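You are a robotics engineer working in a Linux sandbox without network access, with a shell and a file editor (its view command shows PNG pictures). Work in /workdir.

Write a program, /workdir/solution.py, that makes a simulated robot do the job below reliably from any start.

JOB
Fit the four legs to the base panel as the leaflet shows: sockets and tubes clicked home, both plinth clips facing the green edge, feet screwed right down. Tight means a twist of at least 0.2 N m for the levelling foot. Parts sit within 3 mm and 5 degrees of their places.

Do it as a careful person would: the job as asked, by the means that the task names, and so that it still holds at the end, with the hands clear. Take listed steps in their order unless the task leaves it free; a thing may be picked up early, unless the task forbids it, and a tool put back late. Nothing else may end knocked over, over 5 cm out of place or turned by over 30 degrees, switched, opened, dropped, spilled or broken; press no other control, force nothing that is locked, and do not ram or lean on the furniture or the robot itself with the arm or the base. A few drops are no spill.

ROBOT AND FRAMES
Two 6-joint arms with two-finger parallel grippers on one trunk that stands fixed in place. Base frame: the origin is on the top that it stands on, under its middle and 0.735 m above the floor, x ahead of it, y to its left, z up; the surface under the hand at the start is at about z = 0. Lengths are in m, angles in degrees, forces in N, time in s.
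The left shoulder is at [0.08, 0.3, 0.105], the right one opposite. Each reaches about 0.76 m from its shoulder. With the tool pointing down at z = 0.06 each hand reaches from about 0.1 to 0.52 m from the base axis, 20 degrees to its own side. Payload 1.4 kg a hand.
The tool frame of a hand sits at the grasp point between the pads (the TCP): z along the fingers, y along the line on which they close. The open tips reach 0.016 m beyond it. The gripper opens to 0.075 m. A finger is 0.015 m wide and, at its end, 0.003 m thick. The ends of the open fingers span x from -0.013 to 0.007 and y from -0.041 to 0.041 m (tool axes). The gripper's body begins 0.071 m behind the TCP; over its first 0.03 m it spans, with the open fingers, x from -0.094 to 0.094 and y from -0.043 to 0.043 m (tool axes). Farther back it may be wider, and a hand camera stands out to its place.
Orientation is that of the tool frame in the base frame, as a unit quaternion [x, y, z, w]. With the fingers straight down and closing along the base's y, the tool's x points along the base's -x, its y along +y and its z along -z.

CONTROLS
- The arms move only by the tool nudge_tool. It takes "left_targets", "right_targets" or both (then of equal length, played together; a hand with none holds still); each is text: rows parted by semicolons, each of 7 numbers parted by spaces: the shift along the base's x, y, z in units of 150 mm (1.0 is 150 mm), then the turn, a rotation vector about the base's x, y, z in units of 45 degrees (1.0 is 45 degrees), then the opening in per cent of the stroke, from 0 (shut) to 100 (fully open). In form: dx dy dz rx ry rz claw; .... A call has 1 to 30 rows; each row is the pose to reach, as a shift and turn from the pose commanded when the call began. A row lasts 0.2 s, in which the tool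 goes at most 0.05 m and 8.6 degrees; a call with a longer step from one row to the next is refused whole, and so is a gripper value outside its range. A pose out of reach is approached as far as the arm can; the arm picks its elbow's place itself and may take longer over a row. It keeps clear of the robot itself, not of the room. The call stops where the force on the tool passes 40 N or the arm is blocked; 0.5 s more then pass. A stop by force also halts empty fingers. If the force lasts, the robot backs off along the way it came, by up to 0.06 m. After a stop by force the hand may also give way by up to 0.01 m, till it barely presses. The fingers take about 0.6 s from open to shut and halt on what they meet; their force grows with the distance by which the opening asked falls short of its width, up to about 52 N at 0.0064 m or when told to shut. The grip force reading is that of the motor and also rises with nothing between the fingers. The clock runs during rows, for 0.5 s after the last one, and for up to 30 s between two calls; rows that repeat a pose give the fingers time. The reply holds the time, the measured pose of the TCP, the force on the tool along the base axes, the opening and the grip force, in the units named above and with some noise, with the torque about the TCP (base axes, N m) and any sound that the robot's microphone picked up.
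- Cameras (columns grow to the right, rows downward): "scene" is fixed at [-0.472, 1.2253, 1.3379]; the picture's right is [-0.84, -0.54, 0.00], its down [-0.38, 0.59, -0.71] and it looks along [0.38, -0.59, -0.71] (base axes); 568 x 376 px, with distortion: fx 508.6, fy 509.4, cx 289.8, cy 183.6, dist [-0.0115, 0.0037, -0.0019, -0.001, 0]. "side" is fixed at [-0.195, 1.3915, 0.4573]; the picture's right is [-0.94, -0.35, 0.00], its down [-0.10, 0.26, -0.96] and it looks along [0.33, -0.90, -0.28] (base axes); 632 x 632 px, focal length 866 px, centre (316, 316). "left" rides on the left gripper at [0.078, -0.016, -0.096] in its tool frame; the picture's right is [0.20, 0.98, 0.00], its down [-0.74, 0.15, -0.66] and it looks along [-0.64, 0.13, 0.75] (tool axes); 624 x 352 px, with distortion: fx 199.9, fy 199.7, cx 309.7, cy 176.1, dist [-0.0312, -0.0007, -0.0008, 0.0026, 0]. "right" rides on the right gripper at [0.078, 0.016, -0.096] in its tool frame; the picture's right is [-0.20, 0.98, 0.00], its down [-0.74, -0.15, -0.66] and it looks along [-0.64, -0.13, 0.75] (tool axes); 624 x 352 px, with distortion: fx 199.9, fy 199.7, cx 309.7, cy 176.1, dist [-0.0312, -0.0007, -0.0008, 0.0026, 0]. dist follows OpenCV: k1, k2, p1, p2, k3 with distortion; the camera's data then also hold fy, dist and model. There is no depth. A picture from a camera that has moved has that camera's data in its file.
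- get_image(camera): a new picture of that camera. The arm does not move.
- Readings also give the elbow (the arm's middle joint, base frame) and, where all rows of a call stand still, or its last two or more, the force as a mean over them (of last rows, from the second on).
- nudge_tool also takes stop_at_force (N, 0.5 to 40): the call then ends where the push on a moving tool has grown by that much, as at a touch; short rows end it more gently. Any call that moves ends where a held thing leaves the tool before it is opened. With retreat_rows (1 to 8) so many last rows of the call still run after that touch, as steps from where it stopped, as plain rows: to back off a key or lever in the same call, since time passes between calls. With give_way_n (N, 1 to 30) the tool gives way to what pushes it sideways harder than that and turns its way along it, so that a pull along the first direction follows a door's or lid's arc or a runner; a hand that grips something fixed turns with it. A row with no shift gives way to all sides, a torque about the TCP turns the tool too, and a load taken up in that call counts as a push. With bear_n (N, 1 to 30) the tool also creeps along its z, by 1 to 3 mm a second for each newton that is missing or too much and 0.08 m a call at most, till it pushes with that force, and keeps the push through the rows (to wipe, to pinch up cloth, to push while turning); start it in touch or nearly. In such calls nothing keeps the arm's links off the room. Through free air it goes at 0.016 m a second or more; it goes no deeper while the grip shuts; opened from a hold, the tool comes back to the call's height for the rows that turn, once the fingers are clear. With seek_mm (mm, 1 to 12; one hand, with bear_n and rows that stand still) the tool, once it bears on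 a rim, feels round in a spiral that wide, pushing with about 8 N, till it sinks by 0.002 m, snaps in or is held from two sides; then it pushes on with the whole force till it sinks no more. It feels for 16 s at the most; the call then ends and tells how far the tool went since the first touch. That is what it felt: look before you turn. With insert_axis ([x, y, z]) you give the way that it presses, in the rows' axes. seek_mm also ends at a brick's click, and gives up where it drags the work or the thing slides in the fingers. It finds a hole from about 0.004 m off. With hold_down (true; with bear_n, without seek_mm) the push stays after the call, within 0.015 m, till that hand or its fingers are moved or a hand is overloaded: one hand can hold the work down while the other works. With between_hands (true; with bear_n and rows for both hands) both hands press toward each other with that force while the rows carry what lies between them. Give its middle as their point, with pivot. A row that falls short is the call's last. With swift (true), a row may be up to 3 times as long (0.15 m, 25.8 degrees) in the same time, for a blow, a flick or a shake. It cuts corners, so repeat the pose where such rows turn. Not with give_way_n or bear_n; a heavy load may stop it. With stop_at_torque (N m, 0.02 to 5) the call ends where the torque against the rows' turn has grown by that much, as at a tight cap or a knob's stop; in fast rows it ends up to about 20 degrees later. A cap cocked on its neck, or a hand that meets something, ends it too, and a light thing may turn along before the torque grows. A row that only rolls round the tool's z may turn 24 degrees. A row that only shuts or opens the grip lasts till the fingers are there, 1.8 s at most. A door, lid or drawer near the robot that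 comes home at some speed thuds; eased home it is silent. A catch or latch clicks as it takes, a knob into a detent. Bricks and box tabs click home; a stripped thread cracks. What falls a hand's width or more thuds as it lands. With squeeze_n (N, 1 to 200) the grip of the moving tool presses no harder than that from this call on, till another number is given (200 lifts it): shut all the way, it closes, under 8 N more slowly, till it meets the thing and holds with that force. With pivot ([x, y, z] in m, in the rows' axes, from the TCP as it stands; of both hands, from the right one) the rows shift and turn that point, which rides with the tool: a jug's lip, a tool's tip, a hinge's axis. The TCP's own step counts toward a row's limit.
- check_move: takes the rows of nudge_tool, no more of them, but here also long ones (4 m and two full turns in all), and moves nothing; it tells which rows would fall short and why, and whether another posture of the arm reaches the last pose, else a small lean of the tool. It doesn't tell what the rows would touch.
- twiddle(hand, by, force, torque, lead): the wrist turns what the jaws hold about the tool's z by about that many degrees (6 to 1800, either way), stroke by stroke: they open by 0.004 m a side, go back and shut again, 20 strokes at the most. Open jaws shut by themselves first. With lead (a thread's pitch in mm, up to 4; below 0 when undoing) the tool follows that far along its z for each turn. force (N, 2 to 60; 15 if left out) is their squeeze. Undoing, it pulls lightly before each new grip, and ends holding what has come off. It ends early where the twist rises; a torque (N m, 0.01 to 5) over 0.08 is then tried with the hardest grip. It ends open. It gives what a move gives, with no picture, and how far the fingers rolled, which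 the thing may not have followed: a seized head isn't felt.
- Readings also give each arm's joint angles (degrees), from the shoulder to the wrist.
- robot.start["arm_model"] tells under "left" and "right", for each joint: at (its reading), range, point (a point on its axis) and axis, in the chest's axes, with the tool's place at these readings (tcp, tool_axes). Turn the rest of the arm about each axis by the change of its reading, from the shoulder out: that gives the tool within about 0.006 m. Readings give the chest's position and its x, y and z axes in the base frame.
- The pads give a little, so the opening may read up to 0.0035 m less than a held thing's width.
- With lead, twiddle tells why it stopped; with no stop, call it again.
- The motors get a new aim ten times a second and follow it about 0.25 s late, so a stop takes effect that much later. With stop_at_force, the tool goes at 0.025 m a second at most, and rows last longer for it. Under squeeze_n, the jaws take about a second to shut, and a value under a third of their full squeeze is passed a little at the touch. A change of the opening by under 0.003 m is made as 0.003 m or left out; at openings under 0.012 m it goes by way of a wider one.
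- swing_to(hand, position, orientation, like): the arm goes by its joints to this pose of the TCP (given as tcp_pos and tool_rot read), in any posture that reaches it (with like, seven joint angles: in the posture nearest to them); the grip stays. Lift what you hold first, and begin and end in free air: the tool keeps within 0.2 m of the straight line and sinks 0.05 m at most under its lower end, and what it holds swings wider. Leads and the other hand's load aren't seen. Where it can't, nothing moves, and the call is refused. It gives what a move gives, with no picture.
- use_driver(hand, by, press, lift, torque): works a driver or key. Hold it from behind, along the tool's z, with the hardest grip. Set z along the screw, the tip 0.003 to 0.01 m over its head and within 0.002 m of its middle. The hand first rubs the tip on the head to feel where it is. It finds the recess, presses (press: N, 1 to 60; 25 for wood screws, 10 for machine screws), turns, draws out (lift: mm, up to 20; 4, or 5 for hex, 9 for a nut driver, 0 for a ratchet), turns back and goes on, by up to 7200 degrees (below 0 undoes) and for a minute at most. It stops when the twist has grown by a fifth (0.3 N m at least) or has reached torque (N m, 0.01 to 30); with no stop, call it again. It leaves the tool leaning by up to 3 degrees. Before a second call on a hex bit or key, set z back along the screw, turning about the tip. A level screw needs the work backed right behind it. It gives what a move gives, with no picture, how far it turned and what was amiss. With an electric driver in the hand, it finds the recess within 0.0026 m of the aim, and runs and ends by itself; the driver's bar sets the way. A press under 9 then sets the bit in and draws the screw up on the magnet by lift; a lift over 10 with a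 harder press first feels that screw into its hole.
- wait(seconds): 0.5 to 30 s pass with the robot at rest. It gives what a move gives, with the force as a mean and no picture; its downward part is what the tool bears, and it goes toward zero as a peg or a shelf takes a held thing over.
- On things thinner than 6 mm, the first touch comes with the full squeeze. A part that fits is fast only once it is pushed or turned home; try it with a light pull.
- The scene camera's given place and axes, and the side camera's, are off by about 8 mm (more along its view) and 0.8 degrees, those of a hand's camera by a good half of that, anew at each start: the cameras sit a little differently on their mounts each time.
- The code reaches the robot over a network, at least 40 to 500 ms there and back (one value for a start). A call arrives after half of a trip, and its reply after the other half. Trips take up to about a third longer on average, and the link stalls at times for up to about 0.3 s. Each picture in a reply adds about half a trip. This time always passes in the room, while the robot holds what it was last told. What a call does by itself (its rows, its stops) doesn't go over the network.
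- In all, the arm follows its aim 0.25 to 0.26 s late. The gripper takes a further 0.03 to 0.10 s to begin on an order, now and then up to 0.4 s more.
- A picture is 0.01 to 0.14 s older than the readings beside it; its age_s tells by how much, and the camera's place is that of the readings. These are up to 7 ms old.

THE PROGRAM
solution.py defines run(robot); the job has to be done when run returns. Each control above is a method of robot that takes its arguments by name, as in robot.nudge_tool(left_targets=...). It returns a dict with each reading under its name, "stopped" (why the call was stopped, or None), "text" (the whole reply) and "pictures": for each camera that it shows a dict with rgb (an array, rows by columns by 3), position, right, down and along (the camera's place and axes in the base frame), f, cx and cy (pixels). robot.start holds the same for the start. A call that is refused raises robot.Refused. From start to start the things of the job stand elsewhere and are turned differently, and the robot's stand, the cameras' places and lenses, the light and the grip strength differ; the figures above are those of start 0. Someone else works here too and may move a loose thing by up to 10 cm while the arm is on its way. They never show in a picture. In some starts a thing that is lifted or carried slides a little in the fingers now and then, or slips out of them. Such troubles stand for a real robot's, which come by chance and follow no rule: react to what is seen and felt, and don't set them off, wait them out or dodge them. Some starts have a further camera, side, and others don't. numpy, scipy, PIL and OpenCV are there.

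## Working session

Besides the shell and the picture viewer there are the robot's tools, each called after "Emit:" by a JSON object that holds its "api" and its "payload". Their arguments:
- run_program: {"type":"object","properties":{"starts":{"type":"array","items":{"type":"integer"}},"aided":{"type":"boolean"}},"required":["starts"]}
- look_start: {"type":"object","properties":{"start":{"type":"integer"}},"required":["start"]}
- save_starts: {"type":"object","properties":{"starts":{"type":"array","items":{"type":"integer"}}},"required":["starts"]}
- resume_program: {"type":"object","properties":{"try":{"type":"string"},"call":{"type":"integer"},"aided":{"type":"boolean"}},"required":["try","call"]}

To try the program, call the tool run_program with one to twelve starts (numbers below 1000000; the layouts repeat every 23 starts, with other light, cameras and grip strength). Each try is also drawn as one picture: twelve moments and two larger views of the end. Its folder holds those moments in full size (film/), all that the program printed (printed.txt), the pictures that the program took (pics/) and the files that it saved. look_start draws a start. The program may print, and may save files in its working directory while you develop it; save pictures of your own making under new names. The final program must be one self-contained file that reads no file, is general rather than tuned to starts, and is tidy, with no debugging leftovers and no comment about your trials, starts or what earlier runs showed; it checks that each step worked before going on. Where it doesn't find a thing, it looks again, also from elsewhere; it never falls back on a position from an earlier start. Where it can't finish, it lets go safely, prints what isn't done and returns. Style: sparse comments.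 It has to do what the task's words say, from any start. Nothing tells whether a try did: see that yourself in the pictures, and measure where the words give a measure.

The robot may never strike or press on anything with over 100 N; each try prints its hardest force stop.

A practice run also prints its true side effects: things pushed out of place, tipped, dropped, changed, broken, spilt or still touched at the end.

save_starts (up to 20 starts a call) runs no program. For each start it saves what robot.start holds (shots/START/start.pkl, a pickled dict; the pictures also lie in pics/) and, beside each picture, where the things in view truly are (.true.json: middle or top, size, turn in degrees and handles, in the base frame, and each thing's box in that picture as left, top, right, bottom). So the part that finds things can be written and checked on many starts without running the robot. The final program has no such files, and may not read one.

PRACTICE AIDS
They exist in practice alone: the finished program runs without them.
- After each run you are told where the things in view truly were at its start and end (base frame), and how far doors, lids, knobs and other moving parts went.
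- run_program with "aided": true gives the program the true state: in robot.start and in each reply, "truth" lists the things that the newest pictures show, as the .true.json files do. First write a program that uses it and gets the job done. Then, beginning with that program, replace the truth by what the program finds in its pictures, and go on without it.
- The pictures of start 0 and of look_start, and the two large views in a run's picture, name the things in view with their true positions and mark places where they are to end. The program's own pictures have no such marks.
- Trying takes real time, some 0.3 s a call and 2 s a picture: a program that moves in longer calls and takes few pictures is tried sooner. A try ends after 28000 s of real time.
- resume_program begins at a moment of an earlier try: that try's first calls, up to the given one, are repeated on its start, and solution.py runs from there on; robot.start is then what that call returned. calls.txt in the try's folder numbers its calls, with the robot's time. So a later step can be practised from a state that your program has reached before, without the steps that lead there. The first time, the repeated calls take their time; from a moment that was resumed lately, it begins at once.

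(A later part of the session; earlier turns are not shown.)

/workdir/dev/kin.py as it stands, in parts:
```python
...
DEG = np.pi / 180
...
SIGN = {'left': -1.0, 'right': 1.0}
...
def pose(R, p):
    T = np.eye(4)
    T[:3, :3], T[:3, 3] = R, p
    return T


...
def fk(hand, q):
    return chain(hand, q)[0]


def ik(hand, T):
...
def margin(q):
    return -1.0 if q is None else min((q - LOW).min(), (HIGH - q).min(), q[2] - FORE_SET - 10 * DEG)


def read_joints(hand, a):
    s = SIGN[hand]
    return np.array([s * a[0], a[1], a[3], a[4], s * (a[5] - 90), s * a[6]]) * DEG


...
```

View /workdir/tmp/m.png

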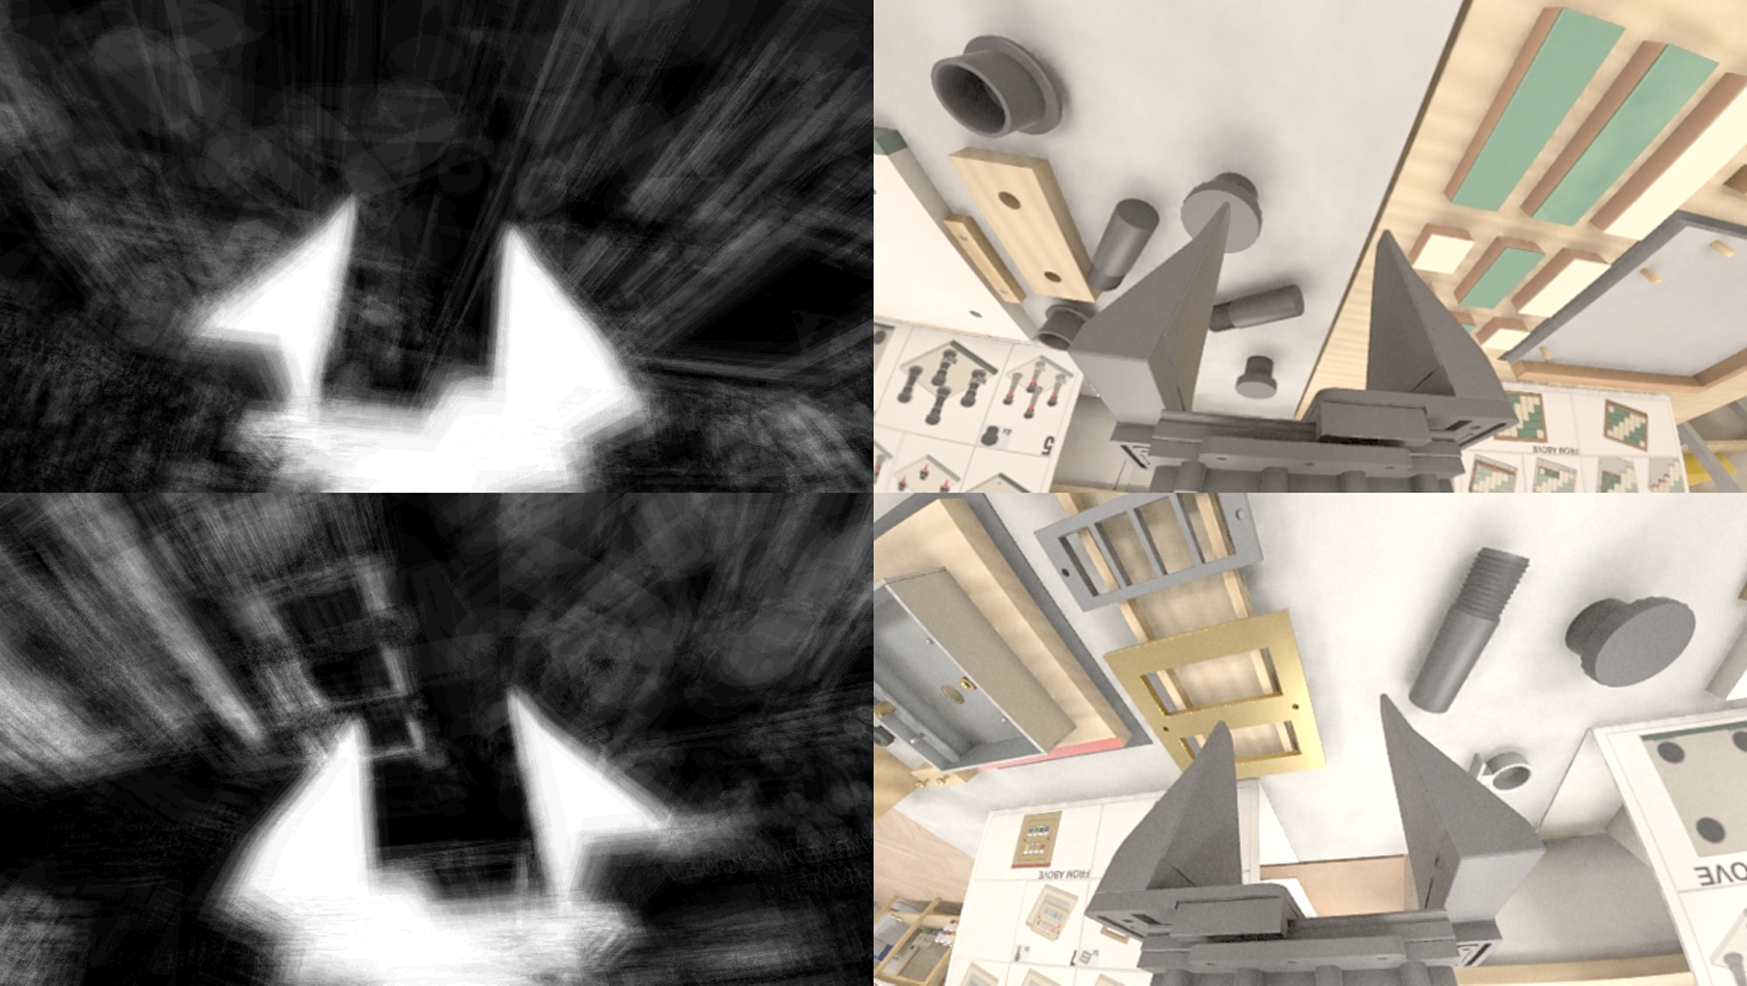

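```bash
cd /workdir/dev; cat > cover.py <<'E'
from kin import *
import cv2
def mount(hand):
    s=SIGN[hand]
    a=np.array([-0.6423,-0.133*s,0.7549]);r=np.array([-0.2028*s,0.9792,0]);a/=np.linalg.norm(a);r-=a*(a@r);r/=np.linalg.norm(r)
    return pose(np.array([r,np.cross(a,r),a]).T,[0.0788,0.0156*s,-0.0961])
hand='left'
mask=np.zeros((352,624),np.uint8)
cv2.fillPoly(mask,[np.array([(255,130),(130,235),(130,352),(440,352),(490,280),(370,150),(340,200),(335,265),(250,265),(265,180)])],1)
mask[:8]=1;mask[-8:]=1;mask[:,:8]=1;mask[:,-8:]=1
G=np.array([(x,y,0.02) for x in np.arange(0.05,0.69,0.02) for y in np.arange(-0.05,0.68,0.02) if np.hypot(x-.06,y-.3)>0.07 and not (x>0.52 and -0.02<y<0.3) and np.hypot(x,y)>0.08])
def qual(q):
    C=fk(hand,q)@mount(hand)
    ok=np.ones(len(G),bool)
    for d in ([0,0,0],[.03,0,0],[-.03,0,0],[0,.03,0],[0,-.03,0]):
        P=(G+d-C[:3,3])@C[:3,:3]
        z=np.maximum(P[:,2],1e-3)
        u=(P[:,0]/z*195+310);v=(P[:,1]/z*195+176)
        ins=(u>=0)&(u<624)&(v>=0)&(v<352)
        ok&=ins&(mask[np.clip(v,0,351).astype(int),np.clip(u,0,623).astype(int)]==0)
    D=C[:3,3]-G;d=np.linalg.norm(D,axis=1)
    return ok*np.clip(np.minimum((D[:,2]/d)/0.7,0.45/d),0,1)**2
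rng=np.random.default_rng(0)
Q=[];V=[]
while len(Q)<6000:
    q=np.round(np.array([rng.uniform(-70,100),rng.uniform(-50,30),rng.uniform(30,130),rng.uniform(60,82),rng.choice([0,0,-20,20,-40,40]),rng.choice([0,0,-45,45,-90,90])])/5)*5*DEG
    T=fk(hand,q)
    if T[2,3]<0.155 or T[0,3]>0.42 or T[1,3]<0.08 or margin(q)<5*DEG or T[2,2]>-0.5 or np.hypot(T[0,3]-.06,T[1,3]-.3)<0.13: continue
    Q.append(q);V.append(qual(q))
V=np.array(V);N=5
sel=list(rng.integers(0,len(Q),N))
for it in range(6):
    for i in range(N):
        o=V[[s for j,s in enumerate(sel) if j!=i]]
        b=o.max(0)
        sc=np.sqrt(np.maximum(V,b)).mean(1)+0.3*np.sqrt(np.maximum(np.minimum(V,b),np.sort(o,0)[-2])).mean(1)
        sel[i]=sc.argmax()
b=V[sel].max(0);print(np.percentile(b,[0,1,5,25,50]))
print(G[b<0.3])
for s in sel: print((Q[s]/DEG).round(),fk(hand,Q[s])[:3,3].round(3),(fk(hand,Q[s])@mount(hand))[:3,3].round(3),(V[s]>0.5).mean())
E
python3 cover.py
```

```text
[0.59118434 0.67924665 0.77776408 1.         1.        ]
[]
[ 40. -15. 110.  75.  40. -90.] [0.327 0.341 0.228] [0.322 0.338 0.353] 0.533203125
[ 90.   5.  85.  80.  40. -90.] [0.201 0.618 0.258] [0.199 0.612 0.383] 0.4853515625
[ 75. -35. 110.  80.   0.  90.] [0.067 0.496 0.225] [-0.023  0.464  0.305] 0.3056640625
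[ 30. -10.  85.  80.  20. -45.] [0.328 0.355 0.274] [0.267 0.285 0.358] 0.427734375
[  0.  -0.  85.  75.  40. -90.] [0.378 0.159 0.287] [0.35  0.161 0.41 ] 0.310546875
```

```bash
cd /workdir/dev; cat > mot0.py <<'E'

import pickle, time
LOG = []


class Arm:
    def __init__(self, robot, hand):
        self.robot, self.hand = robot, hand
        self.r = robot.start
        self.grip = 100
        self.cmd = self.T
        
    @property
    def T(self):
        return pose(Rot.from_quat(self.r[self.hand + '_tool_rot']).as_matrix(), self.r[self.hand + '_tcp_pos'])

    @property
    def q(self):
        return read_joints(self.hand, self.r[self.hand + '_joint angles'])

    def log(self, kind, r, **kw):
        LOG.append(dict(kind=kind, hand=self.hand, cmd=self.cmd.copy(), r={k: v for k, v in r.items() if k != 'pictures'}, **kw))

    def swing(self, T):
        self.r = self.robot.swing_to(hand=self.hand, position=list(T[:3, 3]), orientation=list(Rot.from_matrix(T[:3, :3]).as_quat()))
        self.cmd = T
        self.log('swing', self.r)

    def play(self, poses, **kw):
        for i in range(0, len(poses), 30):
            part = poses[i:i + 30]
            rows = [[*((T[:3, 3] - self.cmd[:3, 3]) / 0.15), *(Rot.from_matrix(T[:3, :3] @ self.cmd[:3, :3].T).as_rotvec(degrees=True) / 45), self.grip] for T in part]
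            self.r = self.robot.nudge_tool(**{self.hand + '_targets': '; '.join(' '.join('%.5f' % v for v in r) for r in rows)}, **kw)
            self.cmd = part[-1]
            self.log('nudge', self.r)
            if self.r['stopped'] or 'reach' in self.r['text']:
                print('!!', self.r['stopped'], [l for l in self.r['text'].split('\n') if 'reach' in l])
                return False
        return True

    def joints(self, q1, hold=0):
        q0 = ik(self.hand, self.cmd)
        n = 1
        while True:
            P = [fk(self.hand, q0 + (q1 - q0) * k / n) for k in range(n + 1)]
            if all(np.linalg.norm(a[:3, 3] - b[:3, 3]) < 0.045 and Rot.from_matrix(a[:3, :3] @ b[:3, :3].T).magnitude() < 8 * DEG for a, b in zip(P, P[1:])):
                break
            n += 1
        return self.play(P[1:] + [P[-1]] * hold)

    def line(self, T1, step=0.04, hold=0, **kw):
        T0 = self.cmd
        rv = Rot.from_matrix(T1[:3, :3] @ T0[:3, :3].T).as_rotvec()
        n = int(max(1, np.ceil(np.linalg.norm(T1[:3, 3] - T0[:3, 3]) / step), np.ceil(np.linalg.norm(rv) / (8 * DEG))))
        P = [pose(Rot.from_rotvec(rv * k / n).as_matrix() @ T0[:3, :3], T0[:3, 3] + (T1[:3, 3] - T0[:3, 3]) * k / n) for k in range(1, n + 1)]
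        return self.play(P + [T1] * hold, **kw)

    def wait(self, s=0.5):
        self.r = self.robot.wait(seconds=s)
        self.log('wait', self.r)

    def look(self, cam=None, tag=''):
        r = self.robot.get_image(camera=cam or self.hand)
        p = r['pictures'][cam or self.hand]
        self.log('pic', self.r, pic=p, truth=r.get('truth'), tag=tag, cam=cam or self.hand)
        return p


def save():
    pickle.dump(LOG, open('log.pkl', 'wb'))
E
cat > exp1.py <<'E'


def run(robot):
    t0=time.time()
    arms={h:Arm(robot,h) for h in ('left','right')}
    LOG.append(dict(kind='start',r=robot.start))
    for h,a in arms.items():
        T=a.T.copy();T[2,3]=0.14
        a.swing(T)
    for h,a in arms.items():
        m=np.array([1,1,1,1,1,1]) if h=='left' else np.array([-1,1,1,1,-1,-1])
        Q=[[40,-15,100,80,0,0],[75,-35,110,80,0,90],[90,5,85,80,40,-90],[60,-10,100,80,40,-90],[30,-15,110,75,40,-90],[0,0,85,75,40,-90],[-25,-5,95,75,40,-90],[-45,-15,105,80,0,-90],[-25,-10,90,80,0,0],[10,-10,90,80,0,0]]
        if h=='right': Q=Q[:1]+Q[3:7]+[[-40,0,90,75,40,-90],[-60,-20,110,80,0,0],[-35,5,85,75,0,0],[10,-10,90,80,0,0]]
        for i,q in enumerate(Q):
            a.joints(np.array(q)*m*DEG)
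            a.wait(0.5)
            if i<3:
                a.wait(0.5);a.wait(1);a.wait(2)
            a.look()
        a.grip=50;a.line(a.cmd,hold=3);a.look()
        a.grip=0;a.line(a.cmd,hold=3);a.look()
        a.grip=100
        a.joints(np.array([40,-15,100,80,0,0])*m*DEG)
    seen={}
    for l in LOG:
        for t in l.get('truth') or []:
            if t['name'] in('base panel','socket block'): seen[str(t['centre'])]=t
    for t in seen.values(): print({k:v for k,v in t.items() if k!='box'})
    print(time.time()-t0)
    save()
E
cat kin.py mot0.py exp1.py > ../solution.py
```

```text
(no output)
```

Emit:
{"api": "run_program", "payload": {"starts": [0,14,3], "aided": true}}

```text
start 0: the program ran to its end; ended at 103 s after 87 calls; force stops 0; side effects: none; picture: runs/005_start0/film.png
truly, at the start (base frame, m): plinth clip middle [0.351, 0.487, 0.009], turned -33.0 degrees; plinth clip middle [0.627, -0.196, 0.009], turned 88.0 degrees; leg socket middle [0.166, 0.35, 0.022], turned 145.0 degrees; leg tube middle [0.216, 0.5, 0.054], turned -90.0 degrees; levelling foot middle [0.465, 0.459, 0.021], turned -166.0 degrees; leg socket middle [0.297, -0.042, 0.028], turned -81.0 degrees; leg tube middle [0.158, -0.148, 0.017], turned -139.0 degrees; levelling foot middle [0.428, -0.16, 0.021], turned 67.0 degrees; leg socket middle [0.312, 0.351, 0.028], turned -87.0 degrees; leg tube middle [0.281, 0.477, 0.017], turned -89.0 degrees; levelling foot middle [0.307, 0.617, 0.021], turned 45.0 degrees; leg socket middle [0.388, -0.028, 0.028], turned -81.0 degrees; leg tube middle [0.342, -0.229, 0.017], turned 179.0 degrees; levelling foot middle [0.15, -0.044, 0.021], turned 121.0 degrees; face plate middle [0.44, -0.375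, 0.022], turned -90.0 degrees; plate rest middle [0.36, -0.375, 0.009], turned -90.0 degrees
truly, at the end (base frame, m): plinth clip middle [0.351, 0.487, 0.009], turned -33.0 degrees; plinth clip middle [0.627, -0.196, 0.009], turned 88.0 degrees; leg socket middle [0.166, 0.35, 0.022], turned 145.0 degrees; leg tube middle [0.216, 0.5, 0.054], turned -90.0 degrees; levelling foot middle [0.465, 0.459, 0.021], turned -166.0 degrees; leg socket middle [0.297, -0.042, 0.028], turned -81.0 degrees; leg tube middle [0.158, -0.148, 0.017], turned -139.0 degrees; levelling foot middle [0.428, -0.16, 0.021], turned 67.0 degrees; leg socket middle [0.312, 0.351, 0.028], turned -87.0 degrees; leg tube middle [0.281, 0.477, 0.017], turned -89.0 degrees; levelling foot middle [0.307, 0.617, 0.021], turned 45.0 degrees; leg socket middle [0.388, -0.028, 0.028], turned -81.0 degrees; leg tube middle [0.342, -0.229, 0.017], turned 179.0 degrees; levelling foot middle [0.15, -0.044, 0.021], turned 121.0 degrees; grid yoke middle [0.235, -0.375, 0.022], turned -90.0 degrees; grid yoke middle [0.313, -0.375, 0.022], turned -90.0 degrees
{'name': 'socket block', 'centre': [0.266, 0.349, 0.009], 'size': [0.066, 0.16, 0.018], 'yaw': -87.0, 'tilt': 0, 'foot_top_z': [0.0, 0.018]}
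{'name': 'socket block', 'centre': [0.342, -0.035, 0.009], 'size': [0.066, 0.16, 0.018], 'yaw': -81.0, 'tilt': 0, 'foot_top_z': [0.0, 0.018]}
87.07621383666992

start 14: the program ran to its end; ended at 102 s after 87 calls; force stops 0; side effects: none; picture: runs/005_start14/film.png
truly, at the start (base frame, m): plinth clip middle [0.626, 0.276, 0.009], turned -170.0 degrees; plinth clip middle [0.603, -0.284, 0.009], turned 112.0 degrees; leg socket middle [0.222, 0.164, 0.028], turned -77.0 degrees; leg tube middle [0.412, 0.281, 0.017], turned 124.0 degrees; levelling foot middle [0.215, 0.305, 0.021], turned -115.0 degrees; leg socket middle [0.115, -0.122, 0.022], turned -1.0 degrees; leg tube middle [0.203, -0.408, 0.017], turned 106.0 degrees; levelling foot middle [0.66, -0.379, 0.021], turned 43.0 degrees; leg socket middle [0.311, 0.185, 0.028], turned -77.0 degrees; leg tube middle [0.388, 0.405, 0.017], turned 146.0 degrees; levelling foot middle [0.443, 0.163, 0.021], turned 72.0 degrees; leg socket middle [0.46, -0.293, 0.028], turned -101.0 degrees; leg tube middle [0.321, -0.411, 0.017], turned 129.0 degrees; levelling foot middle [0.509, -0.391, 0.021], turned 113.0 degrees; grid yoke middle [0.235, -0.575, 0.022], turned -90.0 degrees; grid yoke middle [0.313, -0.575, 0.022], turned -90.0 degrees
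truly, at the end (base frame, m): plinth clip middle [0.626, 0.276, 0.009], turned -170.0 degrees; plinth clip middle [0.603, -0.284, 0.009], turned 112.0 degrees; leg socket middle [0.222, 0.164, 0.028], turned -77.0 degrees; leg tube middle [0.412, 0.281, 0.017], turned 124.0 degrees; levelling foot middle [0.215, 0.305, 0.021], turned -115.0 degrees; leg socket middle [0.115, -0.122, 0.022], turned -1.0 degrees; leg tube middle [0.203, -0.408, 0.017], turned 106.0 degrees; levelling foot middle [0.66, -0.379, 0.021], turned 43.0 degrees; leg socket middle [0.311, 0.185, 0.028], turned -77.0 degrees; leg tube middle [0.388, 0.405, 0.017], turned 146.0 degrees; levelling foot middle [0.443, 0.163, 0.021], turned 72.0 degrees; leg socket middle [0.46, -0.293, 0.028], turned -101.0 degrees; leg tube middle [0.321, -0.411, 0.017], turned 129.0 degrees; levelling foot middle [0.509, -0.391, 0.021], turned 113.0 degrees; grid yoke middle [0.235, -0.575, 0.022], turned -90.0 degrees; square cream tile middle [0.249, 0.554, 0.009], turned 0.0 degrees
{'name': 'base panel', 'centre': [0.365, -0.035, 0.009], 'size': [0.264, 0.28, 0.018], 'yaw': -90.0, 'tilt': 0, 'foot_top_z': [0.0, 0.018]}
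84.98252201080322

start 3: the program ran to its end; ended at 132 s after 87 calls; force stops 0; side effects: none; picture: runs/005_start3/film.png
truly, at the start (base frame, m): plinth clip middle [0.389, 0.453, 0.009], turned -23.0 degrees; plinth clip middle [0.529, -0.314, 0.009], turned 160.0 degrees; leg socket middle [0.141, 0.195, 0.022], turned 0.0 degrees; leg tube middle [0.218, 0.447, 0.017], turned -133.0 degrees; levelling foot middle [0.556, 0.361, 0.021], turned -87.0 degrees; leg socket middle [0.128, -0.126, 0.022], turned -27.0 degrees; leg tube middle [0.23, -0.34, 0.017], turned -93.0 degrees; levelling foot middle [0.459, -0.194, 0.021], turned 78.0 degrees; leg socket middle [0.412, 0.276, 0.028], turned -94.0 degrees; leg tube middle [0.352, 0.367, 0.017], turned 3.0 degrees; levelling foot middle [0.665, 0.381, 0.021], turned 33.0 degrees; leg socket middle [0.334, -0.21, 0.022], turned -101.0 degrees; leg tube middle [0.418, -0.301, 0.017], turned -92.0 degrees; levelling foot middle [0.542, -0.217, 0.021], turned 96.0 degrees; square cream tile middle [0.249, 0.654, 0.009], turned 0.0 degrees; long green tile middle [0.14, 0.654, 0.009], turned 0.0 degrees
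truly, at the end (base frame, m): plinth clip middle [0.389, 0.453, 0.009], turned -23.0 degrees; plinth clip middle [0.529, -0.314, 0.009], turned 160.0 degrees; leg socket middle [0.141, 0.195, 0.022], turned 0.0 degrees; leg tube middle [0.218, 0.447, 0.017], turned -133.0 degrees; levelling foot middle [0.556, 0.361, 0.021], turned -87.0 degrees; leg socket middle [0.128, -0.126, 0.022], turned -27.0 degrees; leg tube middle [0.23, -0.34, 0.017], turned -93.0 degrees; levelling foot middle [0.459, -0.194, 0.021], turned 78.0 degrees; leg socket middle [0.412, 0.276, 0.028], turned -94.0 degrees; leg tube middle [0.352, 0.367, 0.017], turned 3.0 degrees; levelling foot middle [0.665, 0.381, 0.021], turned 33.0 degrees; leg socket middle [0.334, -0.21, 0.022], turned -101.0 degrees; leg tube middle [0.418, -0.301, 0.017], turned -92.0 degrees; levelling foot middle [0.542, -0.217, 0.021], turned 96.0 degrees; grid yoke middle [0.235, -0.475, 0.022], turned -90.0 degrees; grid yoke middle [0.313, -0.475, 0.022], turned -90.0 degrees
{'name': 'socket block', 'centre': [0.366, 0.279, 0.009], 'size': [0.066, 0.16, 0.018], 'yaw': -94.0, 'tilt': 0, 'foot_top_z': [0.0, 0.018]}
{'name': 'socket block', 'centre': [0.234, -0.156, 0.009], 'size': [0.066, 0.16, 0.018], 'yaw': -110.0, 'tilt': 0, 'foot_top_z': [0.0, 0.018]}
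{'name': 'base panel', 'centre': [0.365, 0.065, 0.009], 'size': [0.264, 0.28, 0.018], 'yaw': -90.0, 'tilt': 0, 'foot_top_z': [0.0, 0.018]}
104.17442393302917
```

```bash
ls /workdir/runs/*
```

```text
/workdir/runs/002_start1:
pics

/workdir/runs/004_start0:
calls.txt
film
film.png
pics
printed.txt
solution.py

/workdir/runs/005_start0:
calls.txt
film
film.png
log.pkl
pics
printed.txt
solution.py

/workdir/runs/005_start14:
calls.txt
film
film.png
log.pkl
pics
printed.txt
solution.py

/workdir/runs/005_start3:
calls.txt
film
film.png
log.pkl
pics
printed.txt
solution.py
```

```bash
cd /workdir; cat > dev/sheet.py <<'E'
import pickle,sys,numpy as np,cv2
def sheet(ims,cols,fn='/workdir/tmp/m.png',scale=1.0,labels=None,gamma=1.0):
    out=[]
    for i,im in enumerate(ims):
        im=np.ascontiguousarray(im[:,:,::-1])
        if gamma!=1: im=(255*(im/255.)**gamma).astype(np.uint8)
        if scale!=1: im=cv2.resize(im,None,fx=scale,fy=scale,interpolation=cv2.INTER_CUBIC if scale>1 else cv2.INTER_AREA)
        cv2.putText(im,str(labels[i] if labels else i),(4,16),0,0.55,(0,255,255),2)
        out.append(im)
    H=max(o.shape[0] for o in out);W=max(o.shape[1] for o in out)
    out=[np.pad(o,((0,H-o.shape[0]),(0,W-o.shape[1]),(0,0))) for o in out]
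    while len(out)%cols: out.append(np.zeros_like(out[0]))
    cv2.imwrite(fn,np.vstack([np.hstack(out[i:i+cols]) for i in range(0,len(out),cols)]))
def load(run): return pickle.load(open(f'/workdir/runs/{run}/log.pkl','rb'))
E
cd dev; python3 - <<'E'
from sheet import *
from kin import *
np.set_printoptions(linewidth=200,suppress=True)
L=load('005_start0')
sheet([l['pic']['rgb'] for l in L if l['kind']=='pic'],4,scale=0.75)
for l in L[1:32]:
    if l['kind']=='pic': continue
    h=l['hand'];q=read_joints(h,l['r'][h+'_joint angles'])
    print(l['kind'],h,l['r']['time'],(ik(h,l['cmd'])/DEG).round(0),((q-ik(h,l['cmd']))/DEG).round(1),((l['r'][h+'_tcp_pos']-l['cmd'][:3,3])*1000).round(1),l['r'][h+'_force'])
E
```

```text
swing left 0.9 [-0. 26. 69. 85.  1. -1.] [-0.  -0.7  0.9 -1.4  0.   0. ] [ 2.5 -0.2 -0.4] [-0.9, 0.6, -1.0]
swing right 1.7 [ 0. 26. 69. 86. -1.  1.] [ 0.  -0.5  0.9 -1.2 -0.  -0.1] [ 1.4  0.  -1.3] [-1.6, 0.9, -0.6]
nudge left 3.6 [ 40. -15. 100.  80.  -0.  -0.] [-0.5  0.2 -0.7  1.1  0.1 -0.4] [-0.4 -3.3  2.2] [0.1, 1.2, 2.0]
wait left 4.7 [ 40. -15. 100.  80.  -0.  -0.] [-0.4  0.2 -0.6  0.5  0.1 -0.4] [ 1.2 -1.6  2.1] [1.1, -0.2, 1.4]
wait left 5.7 [ 40. -15. 100.  80.  -0.  -0.] [-0.4  0.2 -0.6  0.5  0.1 -0.4] [ 1.2 -1.6  2. ] [0.8, 0.3, 1.1]
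wait left 7.3 [ 40. -15. 100.  80.  -0.  -0.] [-0.4  0.1 -0.5  0.5  0.1 -0.4] [ 1.2 -1.6  1.9] [0.9, 0.1, 0.2]
wait left 9.8 [ 40. -15. 100.  80.  -0.  -0.] [-0.4  0.1 -0.5  0.5  0.1 -0.4] [ 1.1 -1.7  1.8] [0.9, 0.6, 0.5]
nudge left 12.0 [ 75. -35. 110.  80.   0.  90.] [-0.8  0.2 -0.6  0.1 -0.2 -3.3] [ 2.3 -1.3  2.1] [0.7, 1.1, 1.8]
wait left 13.1 [ 75. -35. 110.  80.   0.  90.] [-0.8  0.1 -0.6  0.1 -0.2 -1.1] [2.4 0.2 2.3] [0.3, 0.4, 0.3]
wait left 14.1 [ 75. -35. 110.  80.   0.  90.] [-0.8  0.1 -0.5  0.1 -0.2 -1.1] [2.4 0.2 2.3] [0.9, 0.5, 1.4]
wait left 15.7 [ 75. -35. 110.  80.   0.  90.] [-0.6  0.1 -0.5  0.1 -0.2 -0.7] [1.7 0.2 2.4] [1.1, 0.3, 0.3]
wait left 18.2 [ 75. -35. 110.  80.   0.  90.] [-0.6  0.1 -0.5  0.1 -0.2 -0.7] [1.7 0.2 2.3] [0.6, -0.6, 0.4]
nudge left 24.1 [ 90.   5.  85.  80.  40. -90.] [-0.2 -0.6  1.2  0.3 -1.2  2.1] [-1.2 -6.4 -5.7] [0.8, -1.3, -1.1]
wait left 25.1 [ 90.   5.  85.  80.  40. -90.] [-0.2 -0.7  1.2  0.1 -1.   0.4] [-0.8 -4.7 -4.7] [0.5, -0.9, -1.5]
wait left 26.2 [ 90.   5.  85.  80.  40. -90.] [-0.2 -0.7  1.1  0.1 -1.   0.4] [-0.8 -4.6 -4.7] [0.2, -0.9, -1.5]
wait left 27.7 [ 90.   5.  85.  80.  40. -90.] [-0.1 -0.6  1.1  0.1 -1.   0.4] [-0.9 -4.5 -4.6] [-0.4, -1.1, -1.2]
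wait left 30.3 [ 90.   5.  85.  80.  40. -90.] [-0.1 -0.6  1.1  0.1 -0.9  0.4] [-0.9 -4.4 -4.4] [1.1, -1.1, -0.6]
nudge left 31.9 [ 60. -10. 100.  80.  40. -90.] [ 0.4  0.7 -0.7  0.1 -0.5  0.6] [-0.3  4.5 -1.2] [0.9, 1.2, 0.5]
wait left 33.0 [ 60. -10. 100.  80.  40. -90.] [ 0.3  0.7 -0.5  0.1 -0.5  0.6] [-0.4  4.  -1.8] [0.5, 1.3, 0.1]
nudge left 34.4 [ 30. -15. 110.  75.  40. -90.] [ 0.6  0.6 -0.6  1.3 -0.2  0.5] [-1.3  2.3 -0.6] [0.2, 0.5, 1.0]
wait left 35.4 [ 30. -15. 110.  75.  40. -90.] [ 0.5  0.6 -0.5  0.8 -0.2  0.5] [-0.4  2.3 -0.6] [1.7, 1.4, 0.7]
nudge left 36.9 [  0.   0.  85.  75.  40. -90.] [-0.  -0.9  1.2 -0.1  0.2  0.1] [-4.3  0.  -0.8] [-1.0, -0.5, -2.1]
wait left 37.9 [  0.   0.  85.  75.  40. -90.] [-0.1 -0.8  1.1 -0.1  0.2  0.1] [-4.3 -0.7 -0.9] [-1.6, -0.2, -1.8]
nudge left 39.4 [-25.  -5.  95.  75.  40. -90.] [ 0.2  1.1 -0.8 -0.1  0.5  0. ] [ 4.7 -2.  -0.1] [1.5, 0.0, 1.2]
wait left 40.4 [-25.  -5.  95.  75.  40. -90.] [ 0.1  1.1 -0.7 -0.1  0.5  0. ] [ 3.8 -2.5  0. ] [1.9, 0.1, 0.4]
```

View /workdir/tmp/m.png

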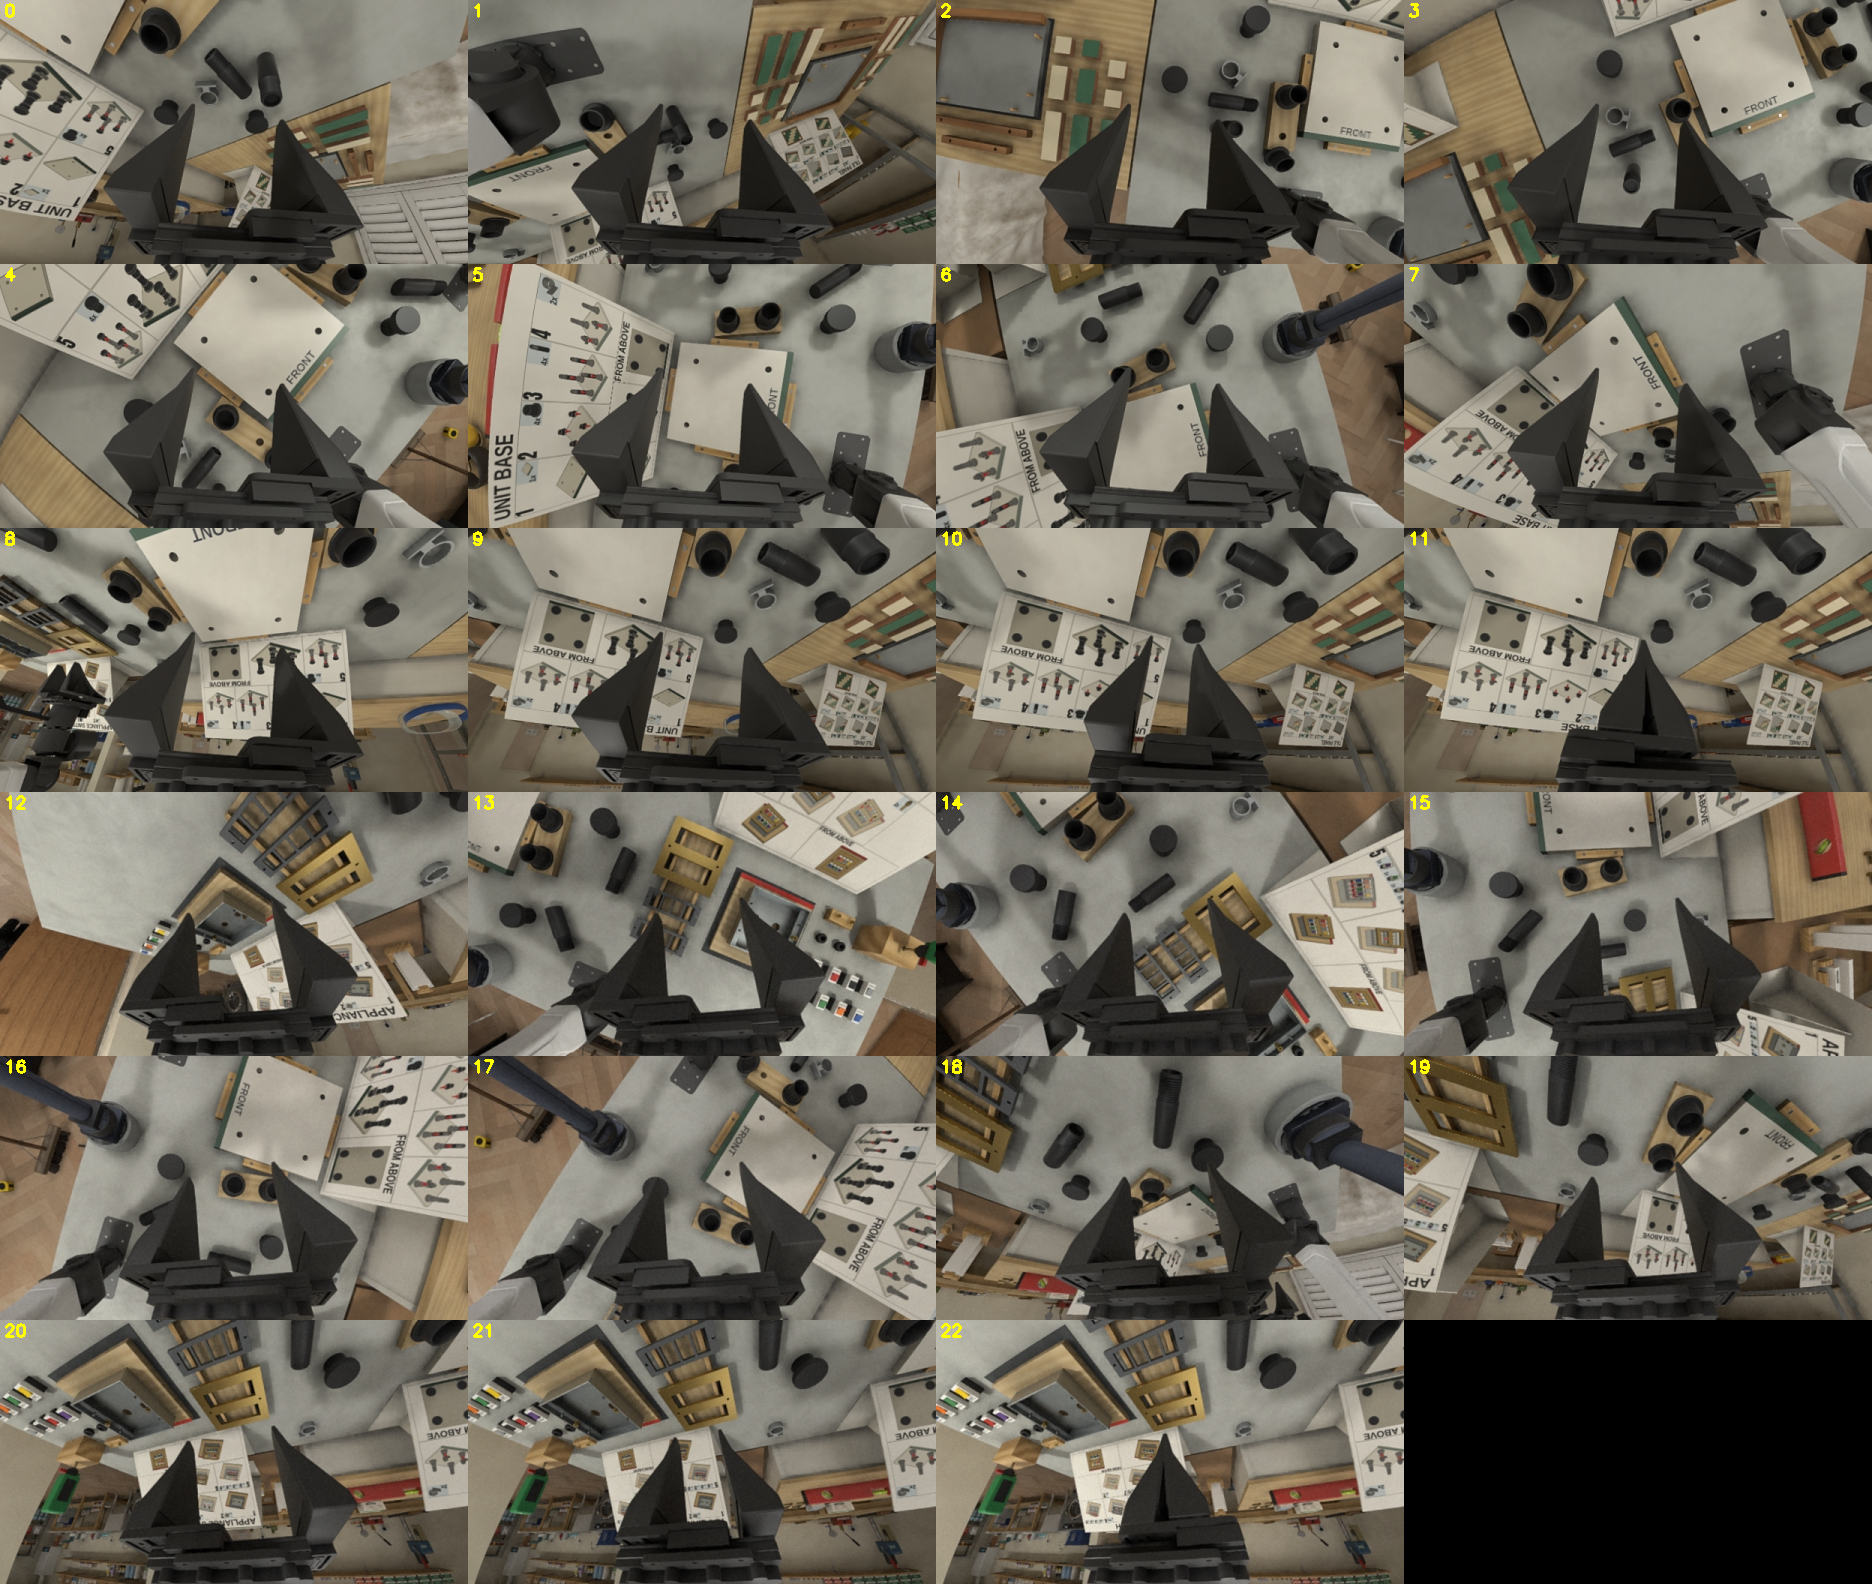

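```bash
cd /workdir/dev; cat > cam0.py <<'E'
import cv2
from kin import *
def project(pic, C, P):
    Q = (np.asarray(P, float) - C[:3, 3]) @ C[:3, :3]
    z = np.maximum(Q[..., 2], 1e-3)
    x, y = Q[..., 0] / z, Q[..., 1] / z
    k1, k2, p1, p2, k3 = pic.get('dist', np.zeros(5))
    r2 = np.minimum(x * x + y * y, 5.0)
    f = 1 + r2 * (k1 + r2 * (k2 + r2 * k3))
    u = x * f + 2 * p1 * x * y + p2 * (r2 + 2 * x * x)
    v = y * f + p1 * (r2 + 2 * y * y) + 2 * p2 * x * y
    return np.stack([u * pic['f'] + pic['cx'], v * pic.get('fy', pic['f']) + pic['cy']], -1)
def cam_pose(pic):
    R=Rot.from_matrix(np.array([pic['right'],pic['down'],pic['along']]).T).as_matrix()
    return pose(R,pic['position'])
def draw(im,uv,col=(255,0,0),s=1,closed=True):
    if np.abs(uv).max()<5000: cv2.polylines(im,[np.round(((uv+0.5)*s-0.5)*16).astype(np.int32)],closed,col,1,cv2.LINE_AA,4)
def circle(r,z=0,n=48):
    a=np.linspace(0,2*np.pi,n,endpoint=False)
    return np.stack([r*np.cos(a),r*np.sin(a),np.full(n,z)],1)
def seg(a,b,n=20): return np.linspace(a,b,n)
E
python3 - <<'E'
from sheet import *
from cam0 import *
ims=[]
for run,py,idx in (('005_start0',0.165,(2,4,8,16)),('005_start14',-0.035,(4,6,15,19))):
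  L=[l for l in load(run) if l['kind']=='pic']
  for i in idx:
    l=L[i];p=l['pic'];C=cam_pose(p);im=cv2.resize(p['rgb'],None,fx=1.5,fy=1.5,interpolation=cv2.INTER_CUBIC)
    c=np.array([[-.14,-.132],[.14,-.132],[.14,.132],[-.14,.132]])+[0.365,py]
    c=np.c_[c,np.full(4,0.018)]
    for k in range(4): draw(im,project(p,C,seg(c[k],c[k-1])),s=1.5,closed=False)
    for t in l['truth']:
        if t['name']=='levelling foot': draw(im,project(p,C,circle(0.029,0.021)+t['centre']),s=1.5)
        if t['name']=='leg socket': draw(im,project(p,C,circle(0.021,0.022)+t['centre']),s=1.5)
    ims.append(im)
sheet(ims,2)
E
```

```text
(no output)
```

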